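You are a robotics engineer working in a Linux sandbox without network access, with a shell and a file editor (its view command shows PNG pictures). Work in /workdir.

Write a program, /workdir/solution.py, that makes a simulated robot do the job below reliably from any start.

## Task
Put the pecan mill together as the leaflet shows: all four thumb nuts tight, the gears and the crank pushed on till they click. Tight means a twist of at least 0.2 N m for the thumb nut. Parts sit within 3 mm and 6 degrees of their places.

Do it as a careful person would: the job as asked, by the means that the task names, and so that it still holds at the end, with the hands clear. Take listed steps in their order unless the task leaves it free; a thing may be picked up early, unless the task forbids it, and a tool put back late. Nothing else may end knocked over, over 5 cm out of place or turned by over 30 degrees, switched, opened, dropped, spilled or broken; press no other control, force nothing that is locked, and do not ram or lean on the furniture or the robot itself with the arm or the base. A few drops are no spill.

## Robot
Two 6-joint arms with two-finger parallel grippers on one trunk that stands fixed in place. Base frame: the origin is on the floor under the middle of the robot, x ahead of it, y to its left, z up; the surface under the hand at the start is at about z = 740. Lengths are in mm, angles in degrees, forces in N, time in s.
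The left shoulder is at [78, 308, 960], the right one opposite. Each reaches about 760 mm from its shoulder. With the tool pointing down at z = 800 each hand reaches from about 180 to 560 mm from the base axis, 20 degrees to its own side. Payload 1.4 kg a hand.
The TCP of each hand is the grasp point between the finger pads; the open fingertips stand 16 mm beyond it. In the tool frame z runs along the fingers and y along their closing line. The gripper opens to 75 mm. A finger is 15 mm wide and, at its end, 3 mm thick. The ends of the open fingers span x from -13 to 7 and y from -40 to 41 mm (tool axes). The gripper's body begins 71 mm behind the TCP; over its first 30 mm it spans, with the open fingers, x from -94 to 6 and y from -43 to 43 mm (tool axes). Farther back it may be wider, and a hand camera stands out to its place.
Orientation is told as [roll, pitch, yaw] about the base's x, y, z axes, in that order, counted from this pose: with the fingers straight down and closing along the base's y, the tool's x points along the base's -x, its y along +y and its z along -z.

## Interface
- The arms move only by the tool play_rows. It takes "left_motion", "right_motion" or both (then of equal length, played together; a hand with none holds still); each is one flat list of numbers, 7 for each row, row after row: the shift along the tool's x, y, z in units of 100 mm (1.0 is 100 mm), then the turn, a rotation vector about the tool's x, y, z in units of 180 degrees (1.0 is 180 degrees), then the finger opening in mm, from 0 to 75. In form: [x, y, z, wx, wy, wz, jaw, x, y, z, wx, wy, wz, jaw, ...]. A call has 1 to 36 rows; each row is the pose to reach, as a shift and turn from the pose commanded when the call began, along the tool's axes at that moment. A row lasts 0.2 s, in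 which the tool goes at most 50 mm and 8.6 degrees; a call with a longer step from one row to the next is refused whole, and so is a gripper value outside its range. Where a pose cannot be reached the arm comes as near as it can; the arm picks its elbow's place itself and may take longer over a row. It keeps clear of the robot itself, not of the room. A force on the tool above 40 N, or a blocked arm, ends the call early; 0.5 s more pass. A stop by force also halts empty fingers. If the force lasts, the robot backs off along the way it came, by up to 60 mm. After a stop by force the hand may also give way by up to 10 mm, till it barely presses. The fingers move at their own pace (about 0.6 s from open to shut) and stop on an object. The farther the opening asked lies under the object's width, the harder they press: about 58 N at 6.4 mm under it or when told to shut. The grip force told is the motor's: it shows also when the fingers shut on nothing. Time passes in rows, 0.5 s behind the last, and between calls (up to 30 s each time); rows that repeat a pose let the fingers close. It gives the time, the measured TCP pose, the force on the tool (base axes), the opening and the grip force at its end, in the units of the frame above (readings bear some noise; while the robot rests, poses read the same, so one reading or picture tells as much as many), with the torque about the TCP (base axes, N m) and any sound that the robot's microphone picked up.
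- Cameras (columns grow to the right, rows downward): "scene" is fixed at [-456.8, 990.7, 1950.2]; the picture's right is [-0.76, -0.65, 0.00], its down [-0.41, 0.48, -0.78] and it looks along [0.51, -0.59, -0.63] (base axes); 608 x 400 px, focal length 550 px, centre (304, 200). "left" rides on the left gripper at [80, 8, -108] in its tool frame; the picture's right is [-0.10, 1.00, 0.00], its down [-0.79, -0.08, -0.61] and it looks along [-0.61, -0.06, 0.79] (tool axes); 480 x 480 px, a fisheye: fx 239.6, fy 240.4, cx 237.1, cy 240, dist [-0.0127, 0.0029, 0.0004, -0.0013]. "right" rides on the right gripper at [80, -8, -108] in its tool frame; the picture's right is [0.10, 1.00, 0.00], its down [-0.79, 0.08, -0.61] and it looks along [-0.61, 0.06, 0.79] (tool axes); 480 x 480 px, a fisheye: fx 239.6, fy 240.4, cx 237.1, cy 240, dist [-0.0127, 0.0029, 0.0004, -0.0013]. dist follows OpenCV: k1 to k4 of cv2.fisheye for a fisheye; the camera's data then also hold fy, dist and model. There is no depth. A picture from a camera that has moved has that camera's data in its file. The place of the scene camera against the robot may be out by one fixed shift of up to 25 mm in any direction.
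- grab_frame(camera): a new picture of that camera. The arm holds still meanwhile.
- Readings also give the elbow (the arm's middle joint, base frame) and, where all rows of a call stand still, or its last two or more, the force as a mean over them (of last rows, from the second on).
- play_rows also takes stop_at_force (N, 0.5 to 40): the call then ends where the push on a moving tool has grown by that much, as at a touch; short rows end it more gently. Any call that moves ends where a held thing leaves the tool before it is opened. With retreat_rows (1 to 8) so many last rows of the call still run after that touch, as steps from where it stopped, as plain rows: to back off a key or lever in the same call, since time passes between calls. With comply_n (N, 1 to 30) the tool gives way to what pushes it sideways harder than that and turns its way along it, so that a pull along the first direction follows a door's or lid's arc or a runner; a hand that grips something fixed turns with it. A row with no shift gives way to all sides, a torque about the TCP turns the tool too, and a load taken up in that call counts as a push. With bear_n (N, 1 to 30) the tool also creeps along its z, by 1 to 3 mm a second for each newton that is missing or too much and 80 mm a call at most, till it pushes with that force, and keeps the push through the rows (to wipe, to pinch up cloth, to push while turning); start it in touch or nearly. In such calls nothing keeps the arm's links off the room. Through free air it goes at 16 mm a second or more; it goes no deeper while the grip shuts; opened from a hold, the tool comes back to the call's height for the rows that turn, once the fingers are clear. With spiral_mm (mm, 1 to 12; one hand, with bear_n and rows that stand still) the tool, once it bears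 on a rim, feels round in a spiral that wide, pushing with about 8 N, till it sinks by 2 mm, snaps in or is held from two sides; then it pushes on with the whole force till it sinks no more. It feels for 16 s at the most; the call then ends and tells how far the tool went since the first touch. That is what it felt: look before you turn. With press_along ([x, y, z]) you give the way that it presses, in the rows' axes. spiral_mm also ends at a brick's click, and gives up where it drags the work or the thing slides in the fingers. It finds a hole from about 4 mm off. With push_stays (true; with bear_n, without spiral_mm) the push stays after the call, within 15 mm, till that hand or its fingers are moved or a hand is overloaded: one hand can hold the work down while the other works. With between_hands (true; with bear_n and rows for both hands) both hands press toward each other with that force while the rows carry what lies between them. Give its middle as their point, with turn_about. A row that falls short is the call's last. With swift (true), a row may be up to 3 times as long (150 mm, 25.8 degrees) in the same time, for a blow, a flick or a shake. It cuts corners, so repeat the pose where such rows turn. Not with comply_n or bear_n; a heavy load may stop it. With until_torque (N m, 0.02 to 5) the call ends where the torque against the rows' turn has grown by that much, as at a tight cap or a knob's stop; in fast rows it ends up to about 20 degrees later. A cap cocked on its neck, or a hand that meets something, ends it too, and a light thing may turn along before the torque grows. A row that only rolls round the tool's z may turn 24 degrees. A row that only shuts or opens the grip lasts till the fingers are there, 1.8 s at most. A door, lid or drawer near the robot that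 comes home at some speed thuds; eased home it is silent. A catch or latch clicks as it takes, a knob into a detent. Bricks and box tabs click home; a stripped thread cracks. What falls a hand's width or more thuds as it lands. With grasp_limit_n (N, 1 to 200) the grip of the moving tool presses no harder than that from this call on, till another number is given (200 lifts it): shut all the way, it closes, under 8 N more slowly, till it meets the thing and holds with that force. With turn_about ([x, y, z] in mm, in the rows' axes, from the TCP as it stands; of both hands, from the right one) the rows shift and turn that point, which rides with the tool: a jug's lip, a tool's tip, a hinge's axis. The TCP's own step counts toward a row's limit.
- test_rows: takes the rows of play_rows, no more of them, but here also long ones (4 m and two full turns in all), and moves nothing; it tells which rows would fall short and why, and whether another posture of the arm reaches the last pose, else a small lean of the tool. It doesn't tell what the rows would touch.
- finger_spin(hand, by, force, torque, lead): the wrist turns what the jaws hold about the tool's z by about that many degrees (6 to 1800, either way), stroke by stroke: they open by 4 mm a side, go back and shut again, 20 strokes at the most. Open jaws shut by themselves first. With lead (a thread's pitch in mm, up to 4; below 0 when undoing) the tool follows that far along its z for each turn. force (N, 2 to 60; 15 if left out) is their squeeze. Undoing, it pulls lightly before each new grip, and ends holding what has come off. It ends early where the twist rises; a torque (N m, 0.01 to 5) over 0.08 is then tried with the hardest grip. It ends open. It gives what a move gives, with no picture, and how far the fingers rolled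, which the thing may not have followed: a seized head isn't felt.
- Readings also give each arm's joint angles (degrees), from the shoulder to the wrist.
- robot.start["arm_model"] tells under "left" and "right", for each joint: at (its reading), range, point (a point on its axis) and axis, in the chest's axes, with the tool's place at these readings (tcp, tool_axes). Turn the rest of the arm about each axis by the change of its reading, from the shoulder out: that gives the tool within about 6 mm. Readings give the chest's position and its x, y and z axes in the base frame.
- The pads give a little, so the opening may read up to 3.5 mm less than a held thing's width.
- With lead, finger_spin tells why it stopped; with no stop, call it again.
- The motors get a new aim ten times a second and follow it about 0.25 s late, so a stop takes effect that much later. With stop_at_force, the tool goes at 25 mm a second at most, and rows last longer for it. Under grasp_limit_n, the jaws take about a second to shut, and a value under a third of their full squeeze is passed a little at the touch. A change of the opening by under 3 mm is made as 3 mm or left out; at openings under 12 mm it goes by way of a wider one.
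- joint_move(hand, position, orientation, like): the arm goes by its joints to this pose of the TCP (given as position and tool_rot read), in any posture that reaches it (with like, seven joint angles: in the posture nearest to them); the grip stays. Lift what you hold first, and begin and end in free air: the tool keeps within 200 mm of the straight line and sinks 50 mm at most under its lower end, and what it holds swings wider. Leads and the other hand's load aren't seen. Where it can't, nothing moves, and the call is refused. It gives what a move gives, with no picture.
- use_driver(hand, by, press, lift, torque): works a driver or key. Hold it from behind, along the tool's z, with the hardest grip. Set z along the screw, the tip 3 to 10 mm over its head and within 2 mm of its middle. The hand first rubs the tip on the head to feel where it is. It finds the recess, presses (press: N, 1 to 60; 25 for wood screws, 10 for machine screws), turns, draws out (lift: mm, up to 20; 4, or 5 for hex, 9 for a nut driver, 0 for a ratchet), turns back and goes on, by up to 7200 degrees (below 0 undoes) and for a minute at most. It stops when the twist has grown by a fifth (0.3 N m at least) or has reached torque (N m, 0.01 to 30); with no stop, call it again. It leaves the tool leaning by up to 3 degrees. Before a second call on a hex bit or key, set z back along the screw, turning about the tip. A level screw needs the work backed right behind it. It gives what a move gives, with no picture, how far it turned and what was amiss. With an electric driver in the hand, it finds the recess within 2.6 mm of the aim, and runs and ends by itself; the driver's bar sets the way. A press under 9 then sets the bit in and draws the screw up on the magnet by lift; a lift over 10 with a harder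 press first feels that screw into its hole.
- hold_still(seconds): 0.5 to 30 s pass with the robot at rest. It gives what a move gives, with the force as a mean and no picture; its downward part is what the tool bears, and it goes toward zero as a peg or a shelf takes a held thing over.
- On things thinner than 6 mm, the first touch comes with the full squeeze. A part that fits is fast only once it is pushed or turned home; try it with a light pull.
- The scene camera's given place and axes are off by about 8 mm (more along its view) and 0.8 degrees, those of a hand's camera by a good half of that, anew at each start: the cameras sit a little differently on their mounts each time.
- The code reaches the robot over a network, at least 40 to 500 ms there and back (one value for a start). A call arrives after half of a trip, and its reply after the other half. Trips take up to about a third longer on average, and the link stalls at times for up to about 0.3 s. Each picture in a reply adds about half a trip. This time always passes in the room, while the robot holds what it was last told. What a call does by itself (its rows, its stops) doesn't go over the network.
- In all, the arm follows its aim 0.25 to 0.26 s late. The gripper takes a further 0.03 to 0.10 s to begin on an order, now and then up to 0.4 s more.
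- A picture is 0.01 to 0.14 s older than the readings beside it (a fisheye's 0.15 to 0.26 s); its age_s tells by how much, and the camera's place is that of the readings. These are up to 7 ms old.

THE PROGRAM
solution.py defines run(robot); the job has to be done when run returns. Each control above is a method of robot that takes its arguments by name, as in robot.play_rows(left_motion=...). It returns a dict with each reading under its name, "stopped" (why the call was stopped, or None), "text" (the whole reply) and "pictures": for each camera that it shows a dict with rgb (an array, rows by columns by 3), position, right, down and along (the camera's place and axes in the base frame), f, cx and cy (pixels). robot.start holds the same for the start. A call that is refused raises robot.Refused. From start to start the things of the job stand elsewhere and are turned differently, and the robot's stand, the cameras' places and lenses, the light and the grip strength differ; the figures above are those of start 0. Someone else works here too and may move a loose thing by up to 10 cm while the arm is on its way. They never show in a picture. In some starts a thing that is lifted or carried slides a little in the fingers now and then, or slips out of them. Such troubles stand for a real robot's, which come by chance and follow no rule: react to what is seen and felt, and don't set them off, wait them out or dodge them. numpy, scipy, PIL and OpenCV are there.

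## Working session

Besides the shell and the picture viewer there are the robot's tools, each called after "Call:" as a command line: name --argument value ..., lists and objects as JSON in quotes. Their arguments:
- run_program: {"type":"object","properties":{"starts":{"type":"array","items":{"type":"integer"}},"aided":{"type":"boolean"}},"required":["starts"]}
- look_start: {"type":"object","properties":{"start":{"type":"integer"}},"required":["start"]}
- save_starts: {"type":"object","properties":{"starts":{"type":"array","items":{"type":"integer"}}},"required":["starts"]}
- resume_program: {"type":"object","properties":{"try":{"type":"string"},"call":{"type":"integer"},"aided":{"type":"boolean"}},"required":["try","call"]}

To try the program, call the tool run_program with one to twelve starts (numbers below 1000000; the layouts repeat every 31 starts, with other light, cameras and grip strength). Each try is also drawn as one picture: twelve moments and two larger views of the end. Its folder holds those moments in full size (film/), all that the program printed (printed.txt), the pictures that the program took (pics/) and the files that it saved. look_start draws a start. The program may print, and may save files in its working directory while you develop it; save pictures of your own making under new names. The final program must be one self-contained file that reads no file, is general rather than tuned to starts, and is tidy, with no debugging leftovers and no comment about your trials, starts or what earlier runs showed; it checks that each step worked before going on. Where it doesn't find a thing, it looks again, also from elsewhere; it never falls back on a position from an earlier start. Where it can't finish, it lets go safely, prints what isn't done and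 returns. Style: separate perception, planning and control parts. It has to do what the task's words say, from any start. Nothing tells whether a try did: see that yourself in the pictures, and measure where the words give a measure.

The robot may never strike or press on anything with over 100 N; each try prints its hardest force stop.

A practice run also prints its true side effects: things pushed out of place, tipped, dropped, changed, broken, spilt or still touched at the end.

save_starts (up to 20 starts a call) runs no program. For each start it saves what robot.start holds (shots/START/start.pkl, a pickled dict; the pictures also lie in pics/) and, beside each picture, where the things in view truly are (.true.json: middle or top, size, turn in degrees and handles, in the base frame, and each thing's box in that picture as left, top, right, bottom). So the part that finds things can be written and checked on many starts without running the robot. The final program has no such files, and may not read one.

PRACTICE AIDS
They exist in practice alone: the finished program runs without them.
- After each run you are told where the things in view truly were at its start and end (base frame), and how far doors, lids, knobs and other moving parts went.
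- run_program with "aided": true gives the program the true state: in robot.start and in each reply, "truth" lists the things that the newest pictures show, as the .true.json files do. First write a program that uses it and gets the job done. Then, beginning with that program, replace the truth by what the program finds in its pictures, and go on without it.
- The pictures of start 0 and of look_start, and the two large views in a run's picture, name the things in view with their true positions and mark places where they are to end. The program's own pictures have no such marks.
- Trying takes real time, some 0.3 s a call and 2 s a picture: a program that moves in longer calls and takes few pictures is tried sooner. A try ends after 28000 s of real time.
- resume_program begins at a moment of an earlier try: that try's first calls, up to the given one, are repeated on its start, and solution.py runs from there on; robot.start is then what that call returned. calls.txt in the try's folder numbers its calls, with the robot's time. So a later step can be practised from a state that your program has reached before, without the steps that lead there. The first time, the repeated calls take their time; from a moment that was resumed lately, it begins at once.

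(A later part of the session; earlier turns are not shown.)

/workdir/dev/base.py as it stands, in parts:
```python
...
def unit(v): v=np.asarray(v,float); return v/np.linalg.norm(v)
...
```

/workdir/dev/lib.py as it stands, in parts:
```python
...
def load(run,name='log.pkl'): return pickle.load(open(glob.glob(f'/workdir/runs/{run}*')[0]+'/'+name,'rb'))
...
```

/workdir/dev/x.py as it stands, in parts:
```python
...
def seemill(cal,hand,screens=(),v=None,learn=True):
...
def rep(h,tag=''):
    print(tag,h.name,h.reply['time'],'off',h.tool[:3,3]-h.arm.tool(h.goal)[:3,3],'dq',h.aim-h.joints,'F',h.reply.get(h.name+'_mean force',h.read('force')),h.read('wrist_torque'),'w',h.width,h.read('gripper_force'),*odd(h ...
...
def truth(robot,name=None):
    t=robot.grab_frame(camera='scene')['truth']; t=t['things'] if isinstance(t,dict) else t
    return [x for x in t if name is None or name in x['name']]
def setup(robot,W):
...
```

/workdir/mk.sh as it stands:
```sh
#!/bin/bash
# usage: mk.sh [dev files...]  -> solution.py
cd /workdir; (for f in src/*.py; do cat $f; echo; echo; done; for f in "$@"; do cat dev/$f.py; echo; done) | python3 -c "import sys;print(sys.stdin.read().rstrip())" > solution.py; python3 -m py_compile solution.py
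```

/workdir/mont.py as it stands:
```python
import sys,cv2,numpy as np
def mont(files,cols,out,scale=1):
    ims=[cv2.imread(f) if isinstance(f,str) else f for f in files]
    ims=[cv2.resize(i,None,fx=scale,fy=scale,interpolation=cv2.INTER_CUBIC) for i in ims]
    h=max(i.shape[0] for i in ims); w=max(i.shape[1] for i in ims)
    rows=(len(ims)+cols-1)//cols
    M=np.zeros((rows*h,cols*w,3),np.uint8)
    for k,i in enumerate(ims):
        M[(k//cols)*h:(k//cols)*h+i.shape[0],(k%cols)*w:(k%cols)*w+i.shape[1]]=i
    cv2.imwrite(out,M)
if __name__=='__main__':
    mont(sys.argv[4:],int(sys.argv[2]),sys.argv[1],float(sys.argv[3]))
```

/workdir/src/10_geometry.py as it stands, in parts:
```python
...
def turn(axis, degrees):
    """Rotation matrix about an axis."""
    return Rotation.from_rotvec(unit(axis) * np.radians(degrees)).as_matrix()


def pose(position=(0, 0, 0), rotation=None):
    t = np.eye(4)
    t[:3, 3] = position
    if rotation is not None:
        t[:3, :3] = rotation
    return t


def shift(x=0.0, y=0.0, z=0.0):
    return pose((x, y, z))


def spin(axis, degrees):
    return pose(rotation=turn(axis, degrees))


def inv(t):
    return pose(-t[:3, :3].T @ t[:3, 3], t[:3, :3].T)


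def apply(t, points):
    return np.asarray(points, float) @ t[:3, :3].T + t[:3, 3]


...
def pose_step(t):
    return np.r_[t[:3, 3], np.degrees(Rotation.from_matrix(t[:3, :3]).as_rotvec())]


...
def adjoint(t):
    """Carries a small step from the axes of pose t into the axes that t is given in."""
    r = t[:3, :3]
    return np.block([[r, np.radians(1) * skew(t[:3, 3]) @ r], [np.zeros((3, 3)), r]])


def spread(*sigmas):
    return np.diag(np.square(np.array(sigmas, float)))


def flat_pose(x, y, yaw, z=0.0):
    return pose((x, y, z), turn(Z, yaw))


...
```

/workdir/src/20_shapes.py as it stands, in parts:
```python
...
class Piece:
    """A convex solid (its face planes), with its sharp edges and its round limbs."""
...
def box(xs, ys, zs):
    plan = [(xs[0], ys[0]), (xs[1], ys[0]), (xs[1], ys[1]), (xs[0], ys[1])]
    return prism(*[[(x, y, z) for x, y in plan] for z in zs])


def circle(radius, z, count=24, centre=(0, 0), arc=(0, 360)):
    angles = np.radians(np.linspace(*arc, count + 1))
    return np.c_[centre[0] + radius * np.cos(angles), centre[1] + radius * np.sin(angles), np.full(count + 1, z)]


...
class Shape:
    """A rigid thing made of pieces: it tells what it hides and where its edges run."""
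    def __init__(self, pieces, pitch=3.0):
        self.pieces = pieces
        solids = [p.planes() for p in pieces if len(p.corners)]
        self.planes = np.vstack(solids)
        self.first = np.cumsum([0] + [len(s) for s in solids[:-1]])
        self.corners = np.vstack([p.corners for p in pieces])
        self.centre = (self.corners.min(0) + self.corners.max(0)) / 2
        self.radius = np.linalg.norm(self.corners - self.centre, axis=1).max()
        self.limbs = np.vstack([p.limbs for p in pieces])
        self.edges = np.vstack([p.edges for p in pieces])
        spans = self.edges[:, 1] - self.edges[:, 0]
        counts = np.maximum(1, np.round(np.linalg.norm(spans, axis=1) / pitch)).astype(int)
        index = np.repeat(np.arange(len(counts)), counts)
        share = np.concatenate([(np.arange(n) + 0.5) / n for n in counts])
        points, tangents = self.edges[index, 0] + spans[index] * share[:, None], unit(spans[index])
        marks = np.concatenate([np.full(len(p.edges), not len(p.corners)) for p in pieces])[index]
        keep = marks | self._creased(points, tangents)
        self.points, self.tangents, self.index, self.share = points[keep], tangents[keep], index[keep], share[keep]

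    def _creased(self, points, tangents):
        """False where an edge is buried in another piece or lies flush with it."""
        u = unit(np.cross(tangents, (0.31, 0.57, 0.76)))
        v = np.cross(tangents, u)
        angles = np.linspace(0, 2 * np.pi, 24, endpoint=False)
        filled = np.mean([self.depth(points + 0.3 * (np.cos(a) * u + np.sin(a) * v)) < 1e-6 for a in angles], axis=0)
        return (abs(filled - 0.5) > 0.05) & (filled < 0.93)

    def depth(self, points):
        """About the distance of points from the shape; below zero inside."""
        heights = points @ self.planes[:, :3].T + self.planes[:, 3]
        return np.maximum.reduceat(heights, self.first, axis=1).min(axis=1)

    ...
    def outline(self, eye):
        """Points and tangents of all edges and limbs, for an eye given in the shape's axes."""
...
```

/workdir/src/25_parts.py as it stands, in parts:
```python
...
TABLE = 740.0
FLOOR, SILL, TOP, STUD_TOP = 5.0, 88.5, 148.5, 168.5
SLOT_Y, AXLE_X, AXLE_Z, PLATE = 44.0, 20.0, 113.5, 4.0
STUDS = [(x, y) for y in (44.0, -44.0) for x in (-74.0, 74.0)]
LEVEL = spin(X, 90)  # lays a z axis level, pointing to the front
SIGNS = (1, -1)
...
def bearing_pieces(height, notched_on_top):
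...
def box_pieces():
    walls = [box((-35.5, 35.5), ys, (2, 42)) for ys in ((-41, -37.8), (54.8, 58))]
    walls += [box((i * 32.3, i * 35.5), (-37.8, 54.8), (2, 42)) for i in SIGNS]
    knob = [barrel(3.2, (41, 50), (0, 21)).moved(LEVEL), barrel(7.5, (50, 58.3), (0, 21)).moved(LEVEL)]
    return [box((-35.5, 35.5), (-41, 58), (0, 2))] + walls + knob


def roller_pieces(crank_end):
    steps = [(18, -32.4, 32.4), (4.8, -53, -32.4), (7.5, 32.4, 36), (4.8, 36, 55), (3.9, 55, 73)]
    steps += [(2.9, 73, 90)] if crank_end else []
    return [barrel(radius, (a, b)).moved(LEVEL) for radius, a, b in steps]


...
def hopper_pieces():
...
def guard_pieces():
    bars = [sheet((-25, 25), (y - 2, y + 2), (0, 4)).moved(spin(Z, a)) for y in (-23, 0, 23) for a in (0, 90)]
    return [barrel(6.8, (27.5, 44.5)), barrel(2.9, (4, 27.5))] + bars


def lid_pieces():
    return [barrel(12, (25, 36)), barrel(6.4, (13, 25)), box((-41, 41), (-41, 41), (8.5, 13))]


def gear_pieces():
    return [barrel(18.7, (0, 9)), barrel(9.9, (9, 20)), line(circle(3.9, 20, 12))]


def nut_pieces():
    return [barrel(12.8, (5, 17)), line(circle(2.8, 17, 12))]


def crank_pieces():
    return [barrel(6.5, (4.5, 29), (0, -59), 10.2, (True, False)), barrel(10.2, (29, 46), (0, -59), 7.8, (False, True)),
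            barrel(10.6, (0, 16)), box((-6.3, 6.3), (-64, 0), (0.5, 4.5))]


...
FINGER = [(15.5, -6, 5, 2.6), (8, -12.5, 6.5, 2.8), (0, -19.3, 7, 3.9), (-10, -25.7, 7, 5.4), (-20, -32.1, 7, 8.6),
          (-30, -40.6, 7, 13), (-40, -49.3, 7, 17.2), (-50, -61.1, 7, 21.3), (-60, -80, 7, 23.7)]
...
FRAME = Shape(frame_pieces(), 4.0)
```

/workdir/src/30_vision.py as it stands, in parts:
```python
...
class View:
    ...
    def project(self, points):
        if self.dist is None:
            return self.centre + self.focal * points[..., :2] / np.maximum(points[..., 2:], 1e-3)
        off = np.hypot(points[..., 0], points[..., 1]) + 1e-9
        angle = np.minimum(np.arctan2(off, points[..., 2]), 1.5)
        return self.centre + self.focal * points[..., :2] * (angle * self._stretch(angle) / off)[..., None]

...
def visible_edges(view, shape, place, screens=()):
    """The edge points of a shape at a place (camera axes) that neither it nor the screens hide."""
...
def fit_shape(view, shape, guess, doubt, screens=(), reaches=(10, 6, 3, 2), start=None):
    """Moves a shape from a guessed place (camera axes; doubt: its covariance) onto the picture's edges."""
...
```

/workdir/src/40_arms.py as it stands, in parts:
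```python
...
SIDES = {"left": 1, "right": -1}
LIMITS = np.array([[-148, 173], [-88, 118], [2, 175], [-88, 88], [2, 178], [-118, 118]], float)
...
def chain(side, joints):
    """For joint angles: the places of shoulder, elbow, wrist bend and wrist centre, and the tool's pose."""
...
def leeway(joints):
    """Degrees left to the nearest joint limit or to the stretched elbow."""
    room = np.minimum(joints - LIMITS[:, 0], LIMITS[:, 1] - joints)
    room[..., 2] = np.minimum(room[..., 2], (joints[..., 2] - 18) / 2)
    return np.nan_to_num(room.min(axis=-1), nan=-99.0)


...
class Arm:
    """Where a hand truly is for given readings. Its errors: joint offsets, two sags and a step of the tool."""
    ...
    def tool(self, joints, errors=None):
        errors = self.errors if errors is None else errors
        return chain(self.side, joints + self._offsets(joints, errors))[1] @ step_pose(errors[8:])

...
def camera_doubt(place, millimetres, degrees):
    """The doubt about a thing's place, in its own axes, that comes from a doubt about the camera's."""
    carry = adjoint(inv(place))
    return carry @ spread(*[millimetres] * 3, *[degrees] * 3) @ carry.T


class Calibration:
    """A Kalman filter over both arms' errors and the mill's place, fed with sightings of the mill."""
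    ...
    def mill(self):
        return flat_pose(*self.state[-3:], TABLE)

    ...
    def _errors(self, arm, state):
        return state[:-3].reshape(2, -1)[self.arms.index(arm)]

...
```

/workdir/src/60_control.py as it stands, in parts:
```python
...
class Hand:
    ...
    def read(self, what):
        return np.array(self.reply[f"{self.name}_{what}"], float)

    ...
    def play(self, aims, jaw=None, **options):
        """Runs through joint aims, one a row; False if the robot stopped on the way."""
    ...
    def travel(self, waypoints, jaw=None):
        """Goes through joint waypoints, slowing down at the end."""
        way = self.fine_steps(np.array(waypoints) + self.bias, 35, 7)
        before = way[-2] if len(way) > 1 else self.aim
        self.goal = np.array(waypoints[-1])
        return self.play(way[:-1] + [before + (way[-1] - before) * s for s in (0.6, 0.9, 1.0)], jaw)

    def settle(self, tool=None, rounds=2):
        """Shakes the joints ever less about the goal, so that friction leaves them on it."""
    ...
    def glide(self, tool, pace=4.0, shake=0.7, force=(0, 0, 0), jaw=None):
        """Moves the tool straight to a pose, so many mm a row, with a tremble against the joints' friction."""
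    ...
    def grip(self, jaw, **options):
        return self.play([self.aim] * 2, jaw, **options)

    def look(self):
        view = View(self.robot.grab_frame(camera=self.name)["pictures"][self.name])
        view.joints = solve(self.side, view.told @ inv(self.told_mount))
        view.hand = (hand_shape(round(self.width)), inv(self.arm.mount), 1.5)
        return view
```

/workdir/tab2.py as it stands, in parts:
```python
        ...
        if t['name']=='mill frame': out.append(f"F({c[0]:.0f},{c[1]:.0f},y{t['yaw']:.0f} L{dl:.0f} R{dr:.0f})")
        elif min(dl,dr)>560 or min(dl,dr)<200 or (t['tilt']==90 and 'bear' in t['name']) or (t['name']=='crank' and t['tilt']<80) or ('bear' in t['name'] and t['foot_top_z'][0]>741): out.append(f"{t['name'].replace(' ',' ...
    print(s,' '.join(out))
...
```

```bash
cd /workdir && cat > src/45_kit.py <<'E'
# ---------------------------------------------------------------- planning: how parts are held and where they go

Grip = namedtuple("Grip", "tool width cost")
SPINS = np.array([spin(Z, a) for a in range(0, 360, 15)])
FINGER_PADS = ((-3, 0, 0), (-1, 0, 8))


def pinches(spot, closing, width, pads=FINGER_PADS, cost=0.0, either_way=True):
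    """Grips with the pads on a spot of a part, closing along an axis, the fingers coming from all round it."""
    y = unit(closing)
    x = unit(np.cross(y, Z if abs(y[2]) < 0.9 else X))
    base = pose(spot, np.c_[x, y, np.cross(x, y)])
    return [Grip(base @ spin(Z, flip) @ spin(Y, angle) @ shift(*np.negative(pad)), width, cost + pad[2] / 16)
            for flip in ((0, 180) if either_way else (0,)) for angle in range(0, 360, 10) for pad in pads]


class Kind:
    """A kind of part: its shape, the turns that leave it alike, and the grips that it allows."""

    def __init__(self, name, pieces, turns, grips, pitch=2.0):
        self.name, self.shape, self.turns = name, Shape(pieces, pitch), np.array(turns)
        skin = Shape(pieces, 7.0).outline(1e4 * unit((1, 2, 3)))[0]
        self.balls = np.c_[skin, np.full(len(skin), 1.5)]
        self.grips = [g for g in grips if self.shape.depth(apply(g.tool, hand_balls(g.width + 6)[:, :3]))
                      .__sub__(hand_balls(g.width + 6)[:, 3]).min() > 0.3]


@lru_cache(maxsize=None)
def hand_balls(jaw):
    """Balls (x, y, z, radius; tool axes) that fill the fingers, the gripper's body and its camera."""
    balls = []
    sections = np.array(FINGER[::-1])
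    for z in (14, 11, 7, 3, -1, -5, -10, -15, -21, -28, -36, -46, -58):
        back, front, thick = [np.interp(z, sections[:, 0], sections[:, k]) for k in (1, 2, 3)]
        for x in np.linspace(back + thick / 2, front - thick / 2, 5):
            balls += [(x, side * (jaw + thick) / 2, z, thick / 2) for side in SIGNS]
    balls += [(x, y, -82, 13) for x in (-82, -56, -30, -5) for y in (-32, -11, 11, 32)]
    balls += [(-44, 0, z, 33) for z in (-110, -135, -166)] + [(x, 0, -110, 8) for x in (5, 20, 35, 50, 65)]
    return np.array(balls + [(80, y, -108, 19) for y in (-8, 8)])


def bearing_kind(name, height, notched_on_top):
    grips = [g for x, cost in ((0, 0), (-8, 0.3), (8, 0.3), (-28, 2), (28, 2))
             for g in pinches((x, 0, height - 7), Y, 10, ((-3, 0, 7), (-3, 0, 0)), cost, either_way=False)]
    return Kind(name, bearing_pieces(height, notched_on_top), SPINS[::12], grips)


def roller_kind(name, crank_end):
    ends = [Grip(pose((dx, 0, 24), np.diag([-1, 1, -1])) @ spin(Z, flip), 65, 0) for flip, dx in ((0, 0), (180, 0))]
    grips = ends + pinches((0, -64, 0), X, 8, cost=2, either_way=False) + pinches((0, 0, 0), X, 36, cost=1, either_way=False)
    return Kind(name, roller_pieces(crank_end), [spin(Y, a) for a in range(0, 360, 10)], grips)


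def hopper_grips():
    wall = pinches((0, -35.5, 48), (0, 0.984, 0.179), 3.2, ((-3, 0, 2),))
    return wall + [g._replace(tool=spin(Z, 90) @ g.tool) for g in wall]


BOX = Kind("catch box", box_pieces(), SPINS[:1], pinches((0, -54, 21), X, 15)
           + [g for i in SIGNS for g in pinches((i * 33.9, -26, 32), X, 3.2, ((-3, 0, 3),), 1)], 3.0)
WHITE, BLUE = bearing_kind("white bearing", 25, True), bearing_kind("blue bearing", 34.5, False)
BLACK_ROLLER, SILVER_ROLLER = roller_kind("black roller", False), roller_kind("silver roller", True)
HOPPER = Kind("hopper", hopper_pieces(), SPINS[::12], hopper_grips(), 3.0)
NUT = Kind("thumb nut", nut_pieces(), SPINS, pinches((0, 0, 11), Y, 26, ((-2, 0, 6), (-1, 0, 9)), either_way=False))
BLACK_GEAR, BRASS_GEAR = [Kind(name, gear_pieces(), SPINS, pinches((0, 0, 16), Y, 20, ((-1, 0, 9), (0, 0, 11)), either_way=False))
                          for name in ("black gear", "brass gear")]
CRANK = Kind("crank", crank_pieces(), SPINS[:1], pinches((0, 0, 11), Y, 21, ((-1, 0, 8), (1, 0, 10), (-4, 0, 8))))
GUARD = Kind("finger guard", guard_pieces(), SPINS[::6],
             [g for a in (0, 30, 60) for g in pinches((0, 0, 37), turn(Z, a) @ Y, 13.6, either_way=False)])
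LID = Kind("hopper lid", lid_pieces(), SPINS[::6],
           [g for a in (0, 30, 60) for g in pinches((0, 0, 31), turn(Z, a) @ Y, 24, either_way=False)])

# A seat: the part's kind, its place in the mill's axes, and the way that it comes from, up to where it is free.
Seat = namedtuple("Seat", "kind place lead")
BOX_SEAT = Seat(BOX, shift(0, -23, FLOOR), -95 * Y)
WHITE_SEATS = [Seat(WHITE, shift(0, y, SILL), 68 * Z) for y in (SLOT_Y, -SLOT_Y)]
ROLLER_SEATS = [Seat(BLACK_ROLLER, shift(-AXLE_X, 0, AXLE_Z), 45 * Z), Seat(SILVER_ROLLER, shift(AXLE_X, 0, AXLE_Z), 45 * Z)]
BLUE_SEATS = [Seat(BLUE, shift(0, y, AXLE_Z), 43 * Z) for y in (SLOT_Y, -SLOT_Y)]
HOPPER_SEAT = Seat(HOPPER, shift(z=TOP), 28 * Z)
NUT_SEATS = [Seat(NUT, shift(x, y, TOP + PLATE), 24 * Z) for x, y in STUDS]
GEAR_SEATS = [Seat(BLACK_GEAR, shift(-AXLE_X, -55, AXLE_Z) @ LEVEL, -26 * Y),
              Seat(BRASS_GEAR, shift(AXLE_X, -55, AXLE_Z) @ LEVEL, -43 * Y)]
CRANK_SEAT = Seat(CRANK, shift(AXLE_X, -75, AXLE_Z) @ LEVEL, -24 * Y)
GUARD_SEAT = Seat(GUARD, shift(z=TOP + PLATE), 65 * Z)
LID_SEAT = Seat(LID, shift(z=TOP + 51), 20 * Z)
E
cat > src/50_planning.py <<'E'
# ---------------------------------------------------------------- planning: clearances, grips and routes

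ROBOT = Shape([Piece(box((-90, 155), (-440, 440), (825, 895)).corners), Piece(box((-75, 5), (-40, 40), (890, 1700)).corners)])


def carried(poses, balls):
    """The balls at each of the poses."""
    centres = balls[:, :3] @ poses[..., :3, :3].swapaxes(-1, -2) + poses[..., None, :3, 3]
    return np.concatenate([centres, np.broadcast_to(balls[:, 3:], centres.shape[:-1] + (1,))], axis=-1)


def arm_balls(side, joints):
    """Balls along the forearm and the wrist."""
    shares = np.array([[0, 1, 0, 0], [0, 0.75, 0.25, 0], [0, 0.5, 0.5, 0], [0, 0.25, 0.75, 0], [0, 0, 1, 0], [0, 0, 0.5, 0.5]])
    centres = shares @ chain(side, joints)[0]
    return np.concatenate([centres, np.full(centres.shape[:-1] + (1,), 48.0)], axis=-1)


def clearance(balls, obstacles, enough=30.0, floor=TABLE):
    """For each set of balls its least distance from the bench top and the obstacles (shapes with their places)."""
    least = np.minimum(enough, (balls[..., 2] - balls[..., 3]).min(axis=-1) - floor)
    for shape, place in obstacles:
        local = apply(inv(place), balls[..., :3])
        outside = np.maximum(shape.corners.min(0) - local, local - shape.corners.max(0)).max(axis=-1)
        near = (outside - balls[..., 3] < least[:, None]) & (least[:, None] > -3)
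        if near.any():
            room = np.full(near.shape, enough)
            room[near] = shape.depth(local[near]) - balls[..., 3][near]
            least = np.minimum(least, room.min(axis=-1))
    return least


def strain(arm, ways, jaw, obstacles, least=1.0):
    """How awkward each way (a row of tool poses) is for an arm: infinite where it cannot be gone."""
    joints = arm.joints(ways)
    room = leeway(joints).min(axis=-1) - np.where(np.ptp(joints, axis=-2).max(axis=-1) > 70, 99, 0)
    free = np.where(room > 2, 30.0, -99.0)
    for k in range(ways.shape[1]):
        left = np.flatnonzero(free > least)
        balls = np.concatenate([carried(ways[left, k], hand_balls(jaw)), arm_balls(arm.side, joints[left, k])], axis=1)
        free[left] = np.minimum(free[left], clearance(balls, obstacles))
    return np.where(free > least, 8 / np.maximum(room, 1) + 4 / np.maximum(free - least + 1.5, 1), np.inf)


def shifted(tools, steps):
    """Each tool pose moved by each of the steps (base axes)."""
    return np.array([shift(*step) for step in steps]) @ tools[:, None]


def backed(tools, distances):
    """Each tool pose drawn back along its fingers by each of the distances."""
    return tools[:, None] @ np.array([shift(z=-d) for d in distances])


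def route(arm, start, goal, balls, obstacles):
    """Joint waypoints from start to goal that keep a hand's balls clear, or None."""
    def room(joints):
        tools = arm.tool(joints)
        return clearance(np.concatenate([carried(tools, balls), arm_balls(arm.side, joints)], axis=1), obstacles)

    def passable(way, wanted):
        steps = np.vstack([np.linspace(a, b, int(abs(b - a).max() / 2) + 2) for a, b in zip(way, way[1:])])
        needs = np.min([end + 1.5 * abs(steps - joints).max(axis=1) - 2 for end, joints in zip(ends, (start, goal))], axis=0)
        return np.all(room(steps) >= np.minimum(needs, wanted))

    ends = room(np.array([start, goal]))
    lift = np.array([0, -1.0, 0, 0, 0, 0])
    ways = [[start, start + a * lift, goal + b * lift, goal] for a in (0, 8, 18, 32) for b in (0, 8, 18, 32)]
    chance = np.random.default_rng(0)
    for _ in range(120):
        detours = [end + 15 * lift + chance.normal(0, 14, 6) for end in (start, goal)]
        ways.append([start, *np.clip(detours, LIMITS[:, 0] + 3, LIMITS[:, 1] - 3), goal])
    ways = [way for way in ways if min(leeway(way[1]), leeway(way[2])) >= min(2, leeway(start), leeway(goal))]
    ways.sort(key=lambda way: np.linalg.norm(np.diff(way, axis=0), axis=1).sum())
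    for wanted in (25, 12):
        for way in ways:
            if passable(way, wanted):
                return [b for a, b in zip(way, way[1:]) if abs(b - a).max() > 0] or [goal]
    return None
E
python3 - <<'E'
import re
s=open('/workdir/src/20_shapes.py').read()
s=s.replace("keep = marks | self._creased(points, tangents)","keep = marks | self._creased(points, tangents) if len(points) else marks")
s=s.replace("share = np.concatenate([(np.arange(n) + 0.5) / n for n in counts])","share = (np.arange(len(index)) - (np.cumsum(counts) - counts)[index] + 0.5) / counts[index]")
open('/workdir/src/20_shapes.py','w').write(s)
E
cat > /tmp/a.py <<'E'
import sys,time; t=time.time(); sys.path.insert(0,'/workdir/dev')
from lib import *
print(time.time()-t)
seats=[BOX_SEAT,*WHITE_SEATS,*ROLLER_SEATS,*BLUE_SEATS,HOPPER_SEAT,*NUT_SEATS,*GEAR_SEATS,CRANK_SEAT,GUARD_SEAT,LID_SEAT]
obs=[(FRAME,np.eye(4))]
for s in seats:
    k=s.kind; turns=SPINS if k is CRANK else k.turns; t=time.time(); res=[]
    for g in k.grips:
        T=s.place@turns@g.tool
        c=np.min([clearance(carried(shift(*(s.lead*f))@T,hand_balls(g.width+(5 if f==0 else 0))),obs,floor=0) for f in (0,.15,.3,.6)],0)
        for i in np.flatnonzero(c>1): res.append((c[i],g.width,np.degrees(np.arccos(-T[i][2,2])),np.degrees(np.arccos(np.clip(-T[i][:3,2]@unit(s.lead),-1,1)))))
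    res=np.array(res); print(k.name,len(k.grips),len(res),round(time.time()-t,2))
    for w in np.unique(res[:,1]) if len(res) else ():
        r=res[res[:,1]==w]; print('   w',w,len(r),'best clear',r[:,0].max().round(1),'tilt',r[:,2].min().round(),r[:,2].max().round(),'to lead',r[:,3].min().round(),r[:,3].max().round())
    obs.append((k.shape,s.place))
E
python3 /tmp/a.py
```

```text
0.9902596473693848
catch box 46 11 0.02
   w 15.0 11 best clear 12.0 tilt 0.0 50.0 to lead 40.0 90.0
white bearing 358 14 0.37
   w 10.0 14 best clear 7.5 tilt 10.0 30.0 to lead 10.0 30.0
white bearing 358 14 0.42
   w 10.0 14 best clear 7.5 tilt 10.0 30.0 to lead 10.0 30.0
black roller 118 438 2.65
   w 8.0 432 best clear 7.7 tilt 0.0 119.0 to lead 0.0 119.0
   w 65.0 6 best clear 7.7 tilt 0.0 50.0 to lead 0.0 50.0
silver roller 114 411 2.48
   w 8.0 405 best clear 7.7 tilt 0.0 119.0 to lead 0.0 119.0
   w 65.0 6 best clear 7.7 tilt 0.0 50.0 to lead 0.0 50.0
blue bearing 356 94 0.69
   w 10.0 94 best clear 6.7 tilt 0.0 60.0 to lead 0.0 60.0
blue bearing 356 94 0.74
   w 10.0 94 best clear 6.7 tilt 0.0 60.0 to lead 0.0 60.0
hopper 28 56 0.06
   w 3.2 56 best clear 30.0 tilt 10.0 51.0 to lead 10.0 51.0
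thumb nut 72 250 1.4
   w 26.0 250 best clear 4.7 tilt 0.0 120.0 to lead 0.0 120.0
thumb nut 72 250 1.42
   w 26.0 250 best clear 4.7 tilt 0.0 120.0 to lead 0.0 120.0
thumb nut 72 247 1.48
   w 26.0 247 best clear 4.7 tilt 0.0 120.0 to lead 0.0 120.0
thumb nut 72 247 1.49
   w 26.0 247 best clear 4.7 tilt 0.0 120.0 to lead 0.0 120.0
black gear 12 202 0.24
   w 20.0 202 best clear 6.2 tilt 10.0 118.0 to lead 0.0 80.0
brass gear 12 213 0.25
   w 20.0 213 best clear 6.2 tilt 10.0 118.0 to lead 0.0 80.0
crank 16 258 0.33
   w 21.0 258 best clear 6.0 tilt 0.0 118.0 to lead 0.0 90.0
finger guard 130 116 0.61
   w 13.6 116 best clear 15.0 tilt 0.0 50.0 to lead 0.0 50.0
hopper lid 94 347 0.41
   w 24.0 347 best clear 21.4 tilt 0.0 100.0 to lead 0.0 100.0
```

```bash
cd /workdir && cat > dev/y.py <<'E'
KINDS={k.name:k for k in (BOX,WHITE,BLUE,BLACK_ROLLER,SILVER_ROLLER,HOPPER,NUT,BLACK_GEAR,BRASS_GEAR,CRANK,GUARD,LID)}
class Part:
    def __init__(s,kind,place): s.kind,s.place,s.seat=kind,place,None
def from_truth(t):
    k=KINDS[t['name']]; x,y,z=t['centre']; P=flat_pose(x,y,t['yaw'],t['foot_top_z'][0])
    if 'roller' in k.name: P=flat_pose(x,y,t['yaw'],z)@shift(0,10 if k is BLACK_ROLLER else 18.5,0)
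    if k is CRANK: P=flat_pose(x,y,t['yaw'],750.6)@spin(Y,90)@shift(0,29.3,-23)
    return Part(k,P)
PICS=[]
def note(v,items,tag):
    im=cv2.resize(np.clip(v.rgb[:,:,::-1]*1.2,0,255).astype(np.uint8),None,fx=2,fy=2,interpolation=cv2.INTER_CUBIC)
    for k,it in enumerate(items):
        p,t=visible_edges(v,it[0],it[1],it[2] if len(it)>2 else ())
        for u,w in (v.project(apply(it[1],p))+.5)*2-.5: cv2.circle(im,(int(u*8),int(w*8)),5,[(0,255,0),(255,255,0),(255,0,255)][k%3],-1,cv2.LINE_AA,3)
    cv2.putText(im,tag,(5,25),0,.8,(255,255,255),2); cv2.imwrite(f'n{len(PICS):03d}.jpg',im); PICS.append(tag)
class X_:
    def __init__(s,robot,W,L,R,cal,parts): s.robot,s.L,s.R,s.cal,s.parts=robot,L,R,cal,parts
    def obs(s,*without):
        return [(ROBOT,np.eye(4)),(FRAME,s.cal.mill)]+[(p.kind.shape,s.cal.mill@p.seat.place if p.seat else p.place) for p in s.parts if p not in without and (p.place is not None or p.seat)]
    def go(s,h,T,jaw=None,held=None):
        jaw=h.jaw if jaw is None else jaw; balls=hand_balls(round(max(jaw,h.width)))
        if held: balls=np.vstack([balls,carried(inv(held.grip),held.kind.balls)])
        w=route(h.arm,h.goal,h.arm.joints(T) if T.shape==(4,4) else T,balls,s.obs(held)); assert w is not None
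        if not h.travel(w,jaw): rep(h,'STOP')
    def plan(s,part,seat,hands=None,ok=lambda g:True,pref=lambda T:0):
        k=part.kind; best=(np.inf,); obs=s.obs(part); W=s.cal.mill; gt=SPINS if k is CRANK else k.turns
        for h in hands or (s.L,s.R):
            for w in {g.width for g in k.grips}:
                G=[g for g in k.grips if g.width==w and ok(g)]
                if not G: continue
                tools=np.array([g.tool for g in G])
                P=(part.place@k.turns[None]@tools[:,None]).reshape(-1,4,4)
                a=strain(h.arm,np.concatenate([backed(P,(0,15,35,55)),shifted(P,[40*Z])],1),min(75,w+14),obs).reshape(len(G),-1)
                Q=(W@seat.place@gt[None]@tools[:,None]).reshape(-1,4,4); Q[~np.repeat(np.isfinite(a.min(1)),len(gt)),2,3]=3000
                b=(strain(h.arm,np.concatenate([shifted(Q,[W[:3,:3]@seat.lead*f for f in (0,.15,.3,.6,1)]),backed(Q,(20,50))],1),min(75,w+5),obs)+[pref(T) for T in Q]).reshape(len(G),-1)
                c=a.min(1)+b.min(1)+[g.cost for g in G]; j=c.argmin()
                if c[j]<best[0]: best=(c[j],h,G[j]._replace(tool=k.turns[a[j].argmin()]@G[j].tool),seat.place@gt[b[j].argmin()]@inv(k.turns[a[j].argmin()]))
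        assert np.isfinite(best[0]),k.name
        print('plan',k.name,round(best[0],2),best[1].name,best[2].width,'z',(part.place@best[2].tool)[:3,2],'->',(W@best[3]@best[2].tool)[:3,2]); return best[1:]
    def see(s,h,part,v=None):
        v=v or h.look(); cam=h.arm.tool(v.joints)@h.arm.mount; g=inv(cam)@part.place; A=adjoint(pose(rotation=part.place[:3,:3].T))
        sc=[v.hand,(FRAME,inv(cam)@s.cal.mill,1)]
        f=fit_shape(v,part.kind.shape,g,A@spread(4,4,.5,.3,.3,4)@A.T+camera_doubt(g,1,.25),sc)
        print('see',part.kind.name,round(f.score,2),f.count,pose_step(inv(g)@f.place)); note(v,[(part.kind.shape,f.place,sc)],'see'); part.place=cam@f.place; return f
    def inhand(s,h,part,v=None,wide=1):
        v=v or h.look(); g=inv(part.grip@h.arm.mount); A=adjoint(part.grip)
        f=fit_shape(v,part.kind.shape,g,A@spread(2,.4,2,1.5,4,1.5)@A.T*wide,[v.hand]); old=part.grip
        part.grip=inv(h.arm.mount@f.place); print('inhand',round(f.score,2),f.count,pose_step(inv(old)@part.grip)); return v,f
    def pick(s,h,part,g,lift=50):
        jaw=min(75,g.width+14); s.go(h,part.place@g.tool@shift(z=-55),jaw); h.settle(rounds=1); s.see(h,part)
        h.glide(part.place@g.tool@shift(z=-12),8); h.settle(rounds=1); s.see(h,part); h.glide(part.place@g.tool,3); rep(h,'at'); part.grip=inv(part.place)@h.tool; part.grip=part.grip@shift(y=-inv(part.grip)[1,:]@np.r_[g.tool[:3,3],1]*-1)
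        h.grip(0); rep(h,'grip'); h.glide(shift(z=lift)@h.arm.tool(h.goal),6); h.settle(); h.play([h.aim]*4); rep(h,'lifted'); part.place=None
        v,f=s.inhand(h,part); note(v,[(part.kind.shape,f.place,[v.hand])],'held')
    def servo(s,h,part,target,n=2):
        for k in range(n):
            v=h.look(); sc=[(part.kind.shape,inv(part.grip@h.arm.mount),2)]+[(p.kind.shape,inv(h.arm.tool(v.joints)@h.arm.mount)@s.cal.mill@p.seat.place,1) for p in s.parts if p.seat]
            _,W=seemill(s.cal,h,sc,v); _,f=s.inhand(h,part,v); T=W@target@part.grip; cam=h.arm.tool(v.joints)@h.arm.mount
            note(v,[(part.kind.shape,f.place,[v.hand]),(FRAME,inv(cam)@W,[v.hand]+sc)],'servo'); e=pose_step(inv(target)@inv(W)@h.tool@inv(part.grip)); print('err',e)
            h.glide(T,3); h.settle()
        return W
    def where(s,h,part,W,goal,tag=''): print('  part',tag,pose_step(inv(goal)@inv(W)@h.tool@inv(part.grip)),end=' '); rep(h)
    def release(s,h,part,seat,w):
        h.grip(min(75,w+7)); h.bias*=0; part.seat=seat; h.glide(h.arm.tool(h.goal)@shift(z=-55),5); note(h.look(),[],'after')
        W=s.cal.mill
        for t in truth(s.robot,part.kind.name): print('  truth',apply(inv(W),t['centre']),t['yaw'],t['tilt'],t['foot_top_z'])
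    def put(s,part,seat,pace=3,force=3,**kw):
        h,g,goal=s.plan(part,seat,**kw); o=s.L if h is s.R else s.R; s.go(o,o.park); s.pick(h,part,g); hover=shift(*seat.lead)@goal
        s.go(h,s.cal.mill@hover@part.grip,held=part); h.settle(); W=s.servo(h,part,hover); s.where(h,part,W,goal,'hover')
        for f in (.75,.5,.25,0):
            h.glide(W@shift(*seat.lead*f)@goal@part.grip,pace); s.where(h,part,W,goal,f)
        h.glide(W@goal@part.grip,force=-force*W[:3,:3]@unit(seat.lead)); s.where(h,part,W,goal,'push'); note(h.look(),[],'in'); h.glide(h.tool)
        s.release(h,part,seat,g.width)
    def get(s,name,k=0): return [p for p in s.parts if p.kind.name==name][k]
def begin(robot):
    tr=robot.start['truth']; tr=tr['things'] if isinstance(tr,dict) else tr; f=[t for t in tr if 'frame' in t['name']][0]; W=flat_pose(*f['centre'][:2],f['yaw'],740)@shift(0,6,0)
    L,R,cal=setup(robot,W); return X_(robot,W,L,R,cal,[from_truth(t) for t in tr if t['name'] in KINDS])
def save(x):
    pickle.dump(dict(cal=(x.cal.state,x.cal.doubt),hands=[(h.aim,h.goal,h.bias,h.jaw,h.arm.mount,h.told_mount,h.park) for h in(x.L,x.R)],parts=[(p.kind.name,p.place,None if p.seat is None else p.seat[1:],getattr(p,'grip',None)) for p in x.parts]),open('state.pkl','wb'))
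def restore(robot,run):
    import glob; d=pickle.load(open(glob.glob(f'/workdir/runs/{run}*/state.pkl')[0],'rb')); H=[]
    for n,v in zip(('left','right'),d['hands']):
        h=object.__new__(Hand); h.robot,h.name,h.arm,h.side=robot,n,Arm(SIDES[n]),SIDES[n]; h.reply=robot.hold_still(seconds=.5); h.aim,h.goal,h.bias,h.jaw,h.arm.mount,h.told_mount,h.park=v; H.append(h)
    cal=Calibration([h.arm for h in H]); cal.state,cal.doubt=d['cal']
    for h in H: h.arm.errors=cal._errors(h.arm,cal.state).copy()
    parts=[]
    for n,pl,se,gr in d['parts']: p=Part(KINDS[n],pl); p.seat=se and Seat(p.kind,*se); p.grip=gr; parts.append(p)
    return X_(robot,None,*H,cal,parts)
E
cat > dev/e6.py <<'E'
def run(robot):
    x=begin(robot)
    x.put(x.get('white bearing',0),WHITE_SEATS[0]); x.put(x.get('white bearing',1),WHITE_SEATS[1]); save(x)
E
./mk.sh x y e6
```

```text
(no output)
```

Call:
run_program --starts '[28]' --aided true

```text
start 28: the program ran to its end; ended at 187 s after 86 calls; force stops 0; side effects: none; picture: runs/012_start28/film.png
truly, at the start (base frame, mm): mill frame middle [454.0, 3.0, 824.0], turned -91.0 degrees; catch box middle [273.0, 127.0, 762.0], turned 6.0 degrees; white bearing middle [465.0, 313.0, 752.0], turned -129.0 degrees; blue bearing middle [269.0, 410.0, 757.0], turned 76.0 degrees; white bearing middle [280.0, 265.0, 758.0], turned -90.0 degrees; blue bearing middle [607.0, -29.0, 757.0], turned 135.0 degrees; black roller middle [471.0, 215.0, 769.0], turned -90.0 degrees; silver roller middle [463.0, 147.0, 769.0], turned -90.0 degrees; hopper middle [455.0, -232.0, 770.0], turned -91.0 degrees; finger guard middle [237.0, -489.0, 762.0], turned 124.0 degrees; hopper lid middle [390.0, -427.0, 758.0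], turned 43.0 degrees; black gear middle [254.0, -117.0, 750.0], turned 52.0 degrees; brass gear middle [236.0, -236.0, 750.0], turned 139.0 degrees; crank middle [263.0, -364.0, 751.0], turned 158.0 degrees; thumb nut middle [352.0, 1.0, 748.0], turned 179.0 degrees; thumb nut middle [271.0, -6.0, 748.0], turned -37.0 degrees
truly, at the end (base frame, mm): mill frame middle [454.0, 3.0, 824.0], turned -91.0 degrees; catch box middle [273.0, 127.0, 762.0], turned 6.0 degrees; white bearing middle [502.0, 3.0, 842.0], turned 89.0 degrees; white bearing middle [414.0, 4.0, 842.0], turned -91.0 degrees; blue bearing middle [607.0, -29.0, 757.0], turned 135.0 degrees; silver roller middle [463.0, 147.0, 769.0], turned -90.0 degrees; hopper middle [455.0, -232.0, 770.0], turned -91.0 degrees; finger guard middle [237.0, -489.0, 762.0], turned 124.0 degrees; hopper lid middle [390.0, -427.0, 758.0], turned 43.0 degrees; black gear middle [254.0, -117.0, 750.0], turned 52.0 degrees; brass gear middle [236.0, -236.0, 750.0], turned 139.0 degrees; crank middle [263.0, -364.0, 751.0], turned 158.0 degrees; thumb nut middle [352.0, 1.0, 748.0], turned 179.0 degrees; thumb nut middle [271.0, -6.0, 748.0], turned -37.0 degrees; thumb nut middle [351.0, -171.0, 748.0], turned -65.0 degrees; thumb nut middle [482.0, -409.0, 748.0], turned 78.0 degrees
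72] dq [ 0.04  0.72 -0.49  0.11  0.61 -0.08] F [ 1.1 -0.5 -0.5] [-0.04  0.05 -0.03] w 8.9 57.6
  part push [-0.36  0.64  1.96 -0.02  0.21  0.16]  left 103.8 off [-0.66 -0.26  1.96] dq [ 0.02  1.5   0.31  0.86  0.88 -0.23] F [-1.8  1.1  3.5] [ 0.12  0.05 -0.02] w 8.9 57.7
  truth [  0.23  42.12 102.  ] 89.0 0 [830.0, 855.0]
  truth [-259.96 -181.99   18.  ] -90.0 0 [746.0, 771.0]
plan white bearing 1.97 left 10 z [ 0.   -0.34 -0.94] -> [-0.   -0.34 -0.94]
see white bearing 0.95 204 [ 1.55 -1.34 -0.82 -0.09 -0.38  0.17]
see white bearing 0.9 160 [ 0.78  2.21  0.63  0.35 -0.26  0.02]
at left 129.5 off [3.92 1.74 2.96] dq [ 0.23  0.64  0.3  -0.33 -0.15 -0.13] F [-0.6 -0.2  3.7] [0.04 0.08 0.  ] w 23.9 0.1
grip left 130.8 off [1.71 1.39 2.84] dq [ 0.13  0.6   0.32 -0.83 -0.12 -0.23] F [-0.28, 0.51, 4.52] [ 0.01 -0.02  0.  ] w 9.3 58.2
lifted left 138.8 off [ 0.44  0.59 -0.43] dq [ 0.13 -0.21  0.02 -0.09  0.18  0.13] F [0.45, 0.05, -0.65] [ 0.01 -0.02 -0.01] w 9.3 58.3
inhand 0.86 91 [-0.57 -0.19  1.25  0.55 -1.09 -0.47]
mill left 0.72 663 [ 1.09 -0.27  0.08  0.07 -0.28  0.14]
inhand 0.87 101 [-0.3  -0.16  0.04  0.44  0.81  0.27]
err [-0.72  1.42  0.21  0.38 -0.65  0.22]
mill left 0.72 679 [ 0.42  0.07  0.04  0.07 -0.16  0.17]
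inhand 0.91 107 [-1.19 -0.02 -2.92 -0.03  0.12 -0.05]
err [-0.48 -0.85 -2.98 -0.18 -0.11 -0.14]
  part hover [ 0.53  1.54 69.88  0.46 -0.22  0.06]  left 168.5 off [ 1.3  -0.43  1.86] dq [-0.02 -0.04 -0.26  0.29 -0.14  0.08] F [-0.7  0.4 -0.6] [-0.02 -0.02  0.01] w 9.1 58.2
  part 0.75 [ 0.6   0.82 54.26  0.2  -0.43  0.01]  left 171.0 off [ 0.71 -0.38  3.22] dq [ 0.08  0.22 -0.08  0.15  0.12  0.12] F [ 1.7 -0.6  0.6] [ 0.    0.   -0.01] w 9.1 58.3
  part 0.5 [ 0.79  0.12 36.76  0.1  -0.33  0.08]  left 173.6 off [ 0.06 -0.62  2.73] dq [-0.01  0.2  -0.14  0.14  0.07 -0.03] F [ 0.7  0.9 -0.3] [ 0.04 -0.01  0.  ] w 9.1 57.4
  part 0.25 [ 0.54  1.1  22.05  0.19 -0.53  0.01]  left 176.1 off [ 1.   -0.27  5.  ] dq [ 0.15  0.38  0.06 -0.1   0.22  0.17] F [0.1 1.  0.5] [-0.02  0.02  0.01] w 9.1 58.3
  part 0 [ 1.05  0.9   4.13  0.3  -0.55  0.04]  left 178.6 off [ 0.74 -0.78  4.08] dq [ 0.05  0.46 -0.3   0.31  0.13  0.05] F [ 0.7 -1.8  0.2] [ 0.02  0.05 -0.02] w 9.1 58.0
  part push [ 0.3  -0.6   0.11 -0.1  -0.06  0.06]  left 180.0 off [-0.56 -0.27  0.1 ] dq [-0.05  0.91  0.28  0.78  0.17 -0.02] F [ 1.1 -1.4  1.8] [-0.06 -0.01  0.03] w 9.1 57.9
  truth [  0.31  42.21 102.  ] 89.0 0 [830.0, 855.0]
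  truth [  0.02 -45.8  102.  ] -91.0 0 [830.0, 855.0]
```

```bash
cd /workdir; cat runs/012*/printed.txt | cut -c1-230 | head -60
```

```text
0.8962175764000034
0.8945054670989603
mill left 0.68 1020 [10.07  2.92  7.19  1.63  0.02 -2.  ]
mill left 0.72 1084 [-1.54  0.53 -1.42 -0.1   0.    0.05]
[-0.84  0.01 -1.52  0.79  0.06  1.61  0.21  1.45 -0.12  0.08  0.04  0.02  0.04 -0.03]
mill right 0.68 1059 [ 0.56 -6.83 -5.6  -1.89  0.25 -0.21]
mill right 0.68 1078 [-0.86  0.25  1.95  0.15 -0.2  -0.05]
[ 0.54 -1.17 -0.83 -1.22  0.96 -0.67  0.3   1.42  0.41  0.09 -0.11  0.03 -0.08 -0.02]
plan white bearing 3.75 left 10 z [ 0.31  0.39 -0.87] -> [-0.   -0.5  -0.87]
see white bearing 0.89 155 [-4.55 -5.01  0.65 -0.22  0.44 -0.15]
see white bearing 0.74 201 [-2.18 -0.9  -0.84  0.15  0.41  0.02]
at left 50.4 off [-0.08 -0.6   2.56] dq [-0.08  0.28 -0.14 -0.29  0.11 -0.18] F [-0.9 -0.6  0. ] [ 0.   -0.02  0.  ] w 24.1 0.2
grip left 51.7 off [-0.13 -0.34  2.54] dq [-0.04  0.28 -0.14 -0.29  0.11 -0.18] F [-0.41, 0.17, 0.09] [ 0.01 -0.02 -0.01] w 9.1 58.0
lifted left 59.7 off [-0.36  0.25  0.81] dq [ 0.02  0.12 -0.38  0.25  0.11  0.12] F [-0.88, 0.29, -0.37] [-0.01 -0.01  0.01] w 9.1 58.1
inhand 0.69 118 [ 0.14 -0.37 -1.73  0.1   0.73 -0.22]
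mill left 0.71 629 [-0.02  0.07  0.29  0.22  0.01  0.08]
inhand 0.66 101 [-0.66 -0.34 -0.39 -0.37  1.07  0.63]
err [ -0.42  -1.51 -11.38   1.34   0.76   0.41]
mill left 0.7 643 [-0.51  0.36  0.03  0.28  0.05  0.09]
inhand 0.71 122 [-0.13  0.12 -2.21  0.08 -4.95 -0.25]
err [ 1.3   0.08  0.56 -0.27 -4.71 -0.31]
  part hover [-0.33 -1.55 74.99 -0.54  0.31 -0.09]  left 92.0 off [ 1.25 -0.19  6.99] dq [ 0.05 -0.05  0.38 -0.51  0.    0.01] F [-0.3  0.7 -1.7] [-0.04 -0.01  0.  ] w 8.9 58.1
  part 0.75 [ 0.09  0.11 47.92  0.24 -0.11 -0.04]  left 94.5 off [ 0.02  0.03 -3.08] dq [ 0.04 -0.4   0.07 -0.24  0.02  0.03] F [ 0.2 -0.8  0. ] [-0.03  0.03 -0.01] w 8.9 57.8
  part 0.5 [-0.07 -0.   44.09 -0.6   0.41  0.18]  left 97.0 off [-0.34  0.13 10.08] dq [ 0.04  1.16 -0.01 -0.61  0.01 -0.23] F [ 0.  -0.8  3.1] [0.17 0.01 0.07] w 8.9 57.3
  part 0.25 [-0.54 -0.61 42.56 -1.19  1.27  0.6 ]  left 99.6 off [-0.08  0.08 25.53] dq [ 0.18  2.71  0.38 -1.39  0.38 -0.71] F [-0.6  0.4  6.1] [ 0.3   0.11 -0.03] w 8.9 58.2
  part 0 [-2.04  0.42  4.73 -0.23  0.81 -0.13]  left 102.2 off [-0.57 -1.63  4.72] dq [ 0.04  0.72 -0.49  0.11  0.61 -0.08] F [ 1.1 -0.5 -0.5] [-0.04  0.05 -0.03] w 8.9 57.6
  part push [-0.36  0.64  1.96 -0.02  0.21  0.16]  left 103.8 off [-0.66 -0.26  1.96] dq [ 0.02  1.5   0.31  0.86  0.88 -0.23] F [-1.8  1.1  3.5] [ 0.12  0.05 -0.02] w 8.9 57.7
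  truth [  0.23  42.12 102.  ] 89.0 0 [830.0, 855.0]
  truth [-259.96 -181.99   18.  ] -90.0 0 [746.0, 771.0]
plan white bearing 1.97 left 10 z [ 0.   -0.34 -0.94] -> [-0.   -0.34 -0.94]
see white bearing 0.95 204 [ 1.55 -1.34 -0.82 -0.09 -0.38  0.17]
see white bearing 0.9 160 [ 0.78  2.21  0.63  0.35 -0.26  0.02]
at left 129.5 off [3.92 1.74 2.96] dq [ 0.23  0.64  0.3  -0.33 -0.15 -0.13] F [-0.6 -0.2  3.7] [0.04 0.08 0.  ] w 23.9 0.1
grip left 130.8 off [1.71 1.39 2.84] dq [ 0.13  0.6   0.32 -0.83 -0.12 -0.23] F [-0.28, 0.51, 4.52] [ 0.01 -0.02  0.  ] w 9.3 58.2
lifted left 138.8 off [ 0.44  0.59 -0.43] dq [ 0.13 -0.21  0.02 -0.09  0.18  0.13] F [0.45, 0.05, -0.65] [ 0.01 -0.02 -0.01] w 9.3 58.3
inhand 0.86 91 [-0.57 -0.19  1.25  0.55 -1.09 -0.47]
mill left 0.72 663 [ 1.09 -0.27  0.08  0.07 -0.28  0.14]
inhand 0.87 101 [-0.3  -0.16  0.04  0.44  0.81  0.27]
err [-0.72  1.42  0.21  0.38 -0.65  0.22]
mill left 0.72 679 [ 0.42  0.07  0.04  0.07 -0.16  0.17]
inhand 0.91 107 [-1.19 -0.02 -2.92 -0.03  0.12 -0.05]
err [-0.48 -0.85 -2.98 -0.18 -0.11 -0.14]
  part hover [ 0.53  1.54 69.88  0.46 -0.22  0.06]  left 168.5 off [ 1.3  -0.43  1.86] dq [-0.02 -0.04 -0.26  0.29 -0.14  0.08] F [-0.7  0.4 -0.6] [-0.02 -0.02  0.01] w 9.1 58.2
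  part 0.75 [ 0.6   0.82 54.26  0.2  -0.43  0.01]  left 171.0 off [ 0.71 -0.38  3.22] dq [ 0.08  0.22 -0.08  0.15  0.12  0.12] F [ 1.7 -0.6  0.6] [ 0.    0.   -0.01] w 9.1 58.3
  part 0.5 [ 0.79  0.12 36.76  0.1  -0.33  0.08]  left 173.6 off [ 0.06 -0.62  2.73] dq [-0.01  0.2  -0.14  0.14  0.07 -0.03] F [ 0.7  0.9 -0.3] [ 0.04 -0.01  0.  ] w 9.1 57.4
  part 0.25 [ 0.54  1.1  22.05  0.19 -0.53  0.01]  left 176.1 off [ 1.   -0.27  5.  ] dq [ 0.15  0.38  0.06 -0.1   0.22  0.17] F [0.1 1.  0.5] [-0.02  0.02  0.01] w 9.1 58.3
  part 0 [ 1.05  0.9   4.13  0.3  -0.55  0.04]  left 178.6 off [ 0.74 -0.78  4.08] dq [ 0.05  0.46 -0.3   0.31  0.13  0.05] F [ 0.7 -1.8  0.2] [ 0.02  0.05 -0.02] w 9.1 58.0
  part push [ 0.3  -0.6   0.11 -0.1  -0.06  0.06]  left 180.0 off [-0.56 -0.27  0.1 ] dq [-0.05  0.91  0.28  0.78  0.17 -0.02] F [ 1.1 -1.4  1.8] [-0.06 -0.01  0.03] w 9.1 57.9
  truth [  0.31  42.21 102.  ] 89.0 0 [830.0, 855.0]
  truth [  0.02 -45.8  102.  ] -91.0 0 [830.0, 855.0]
```

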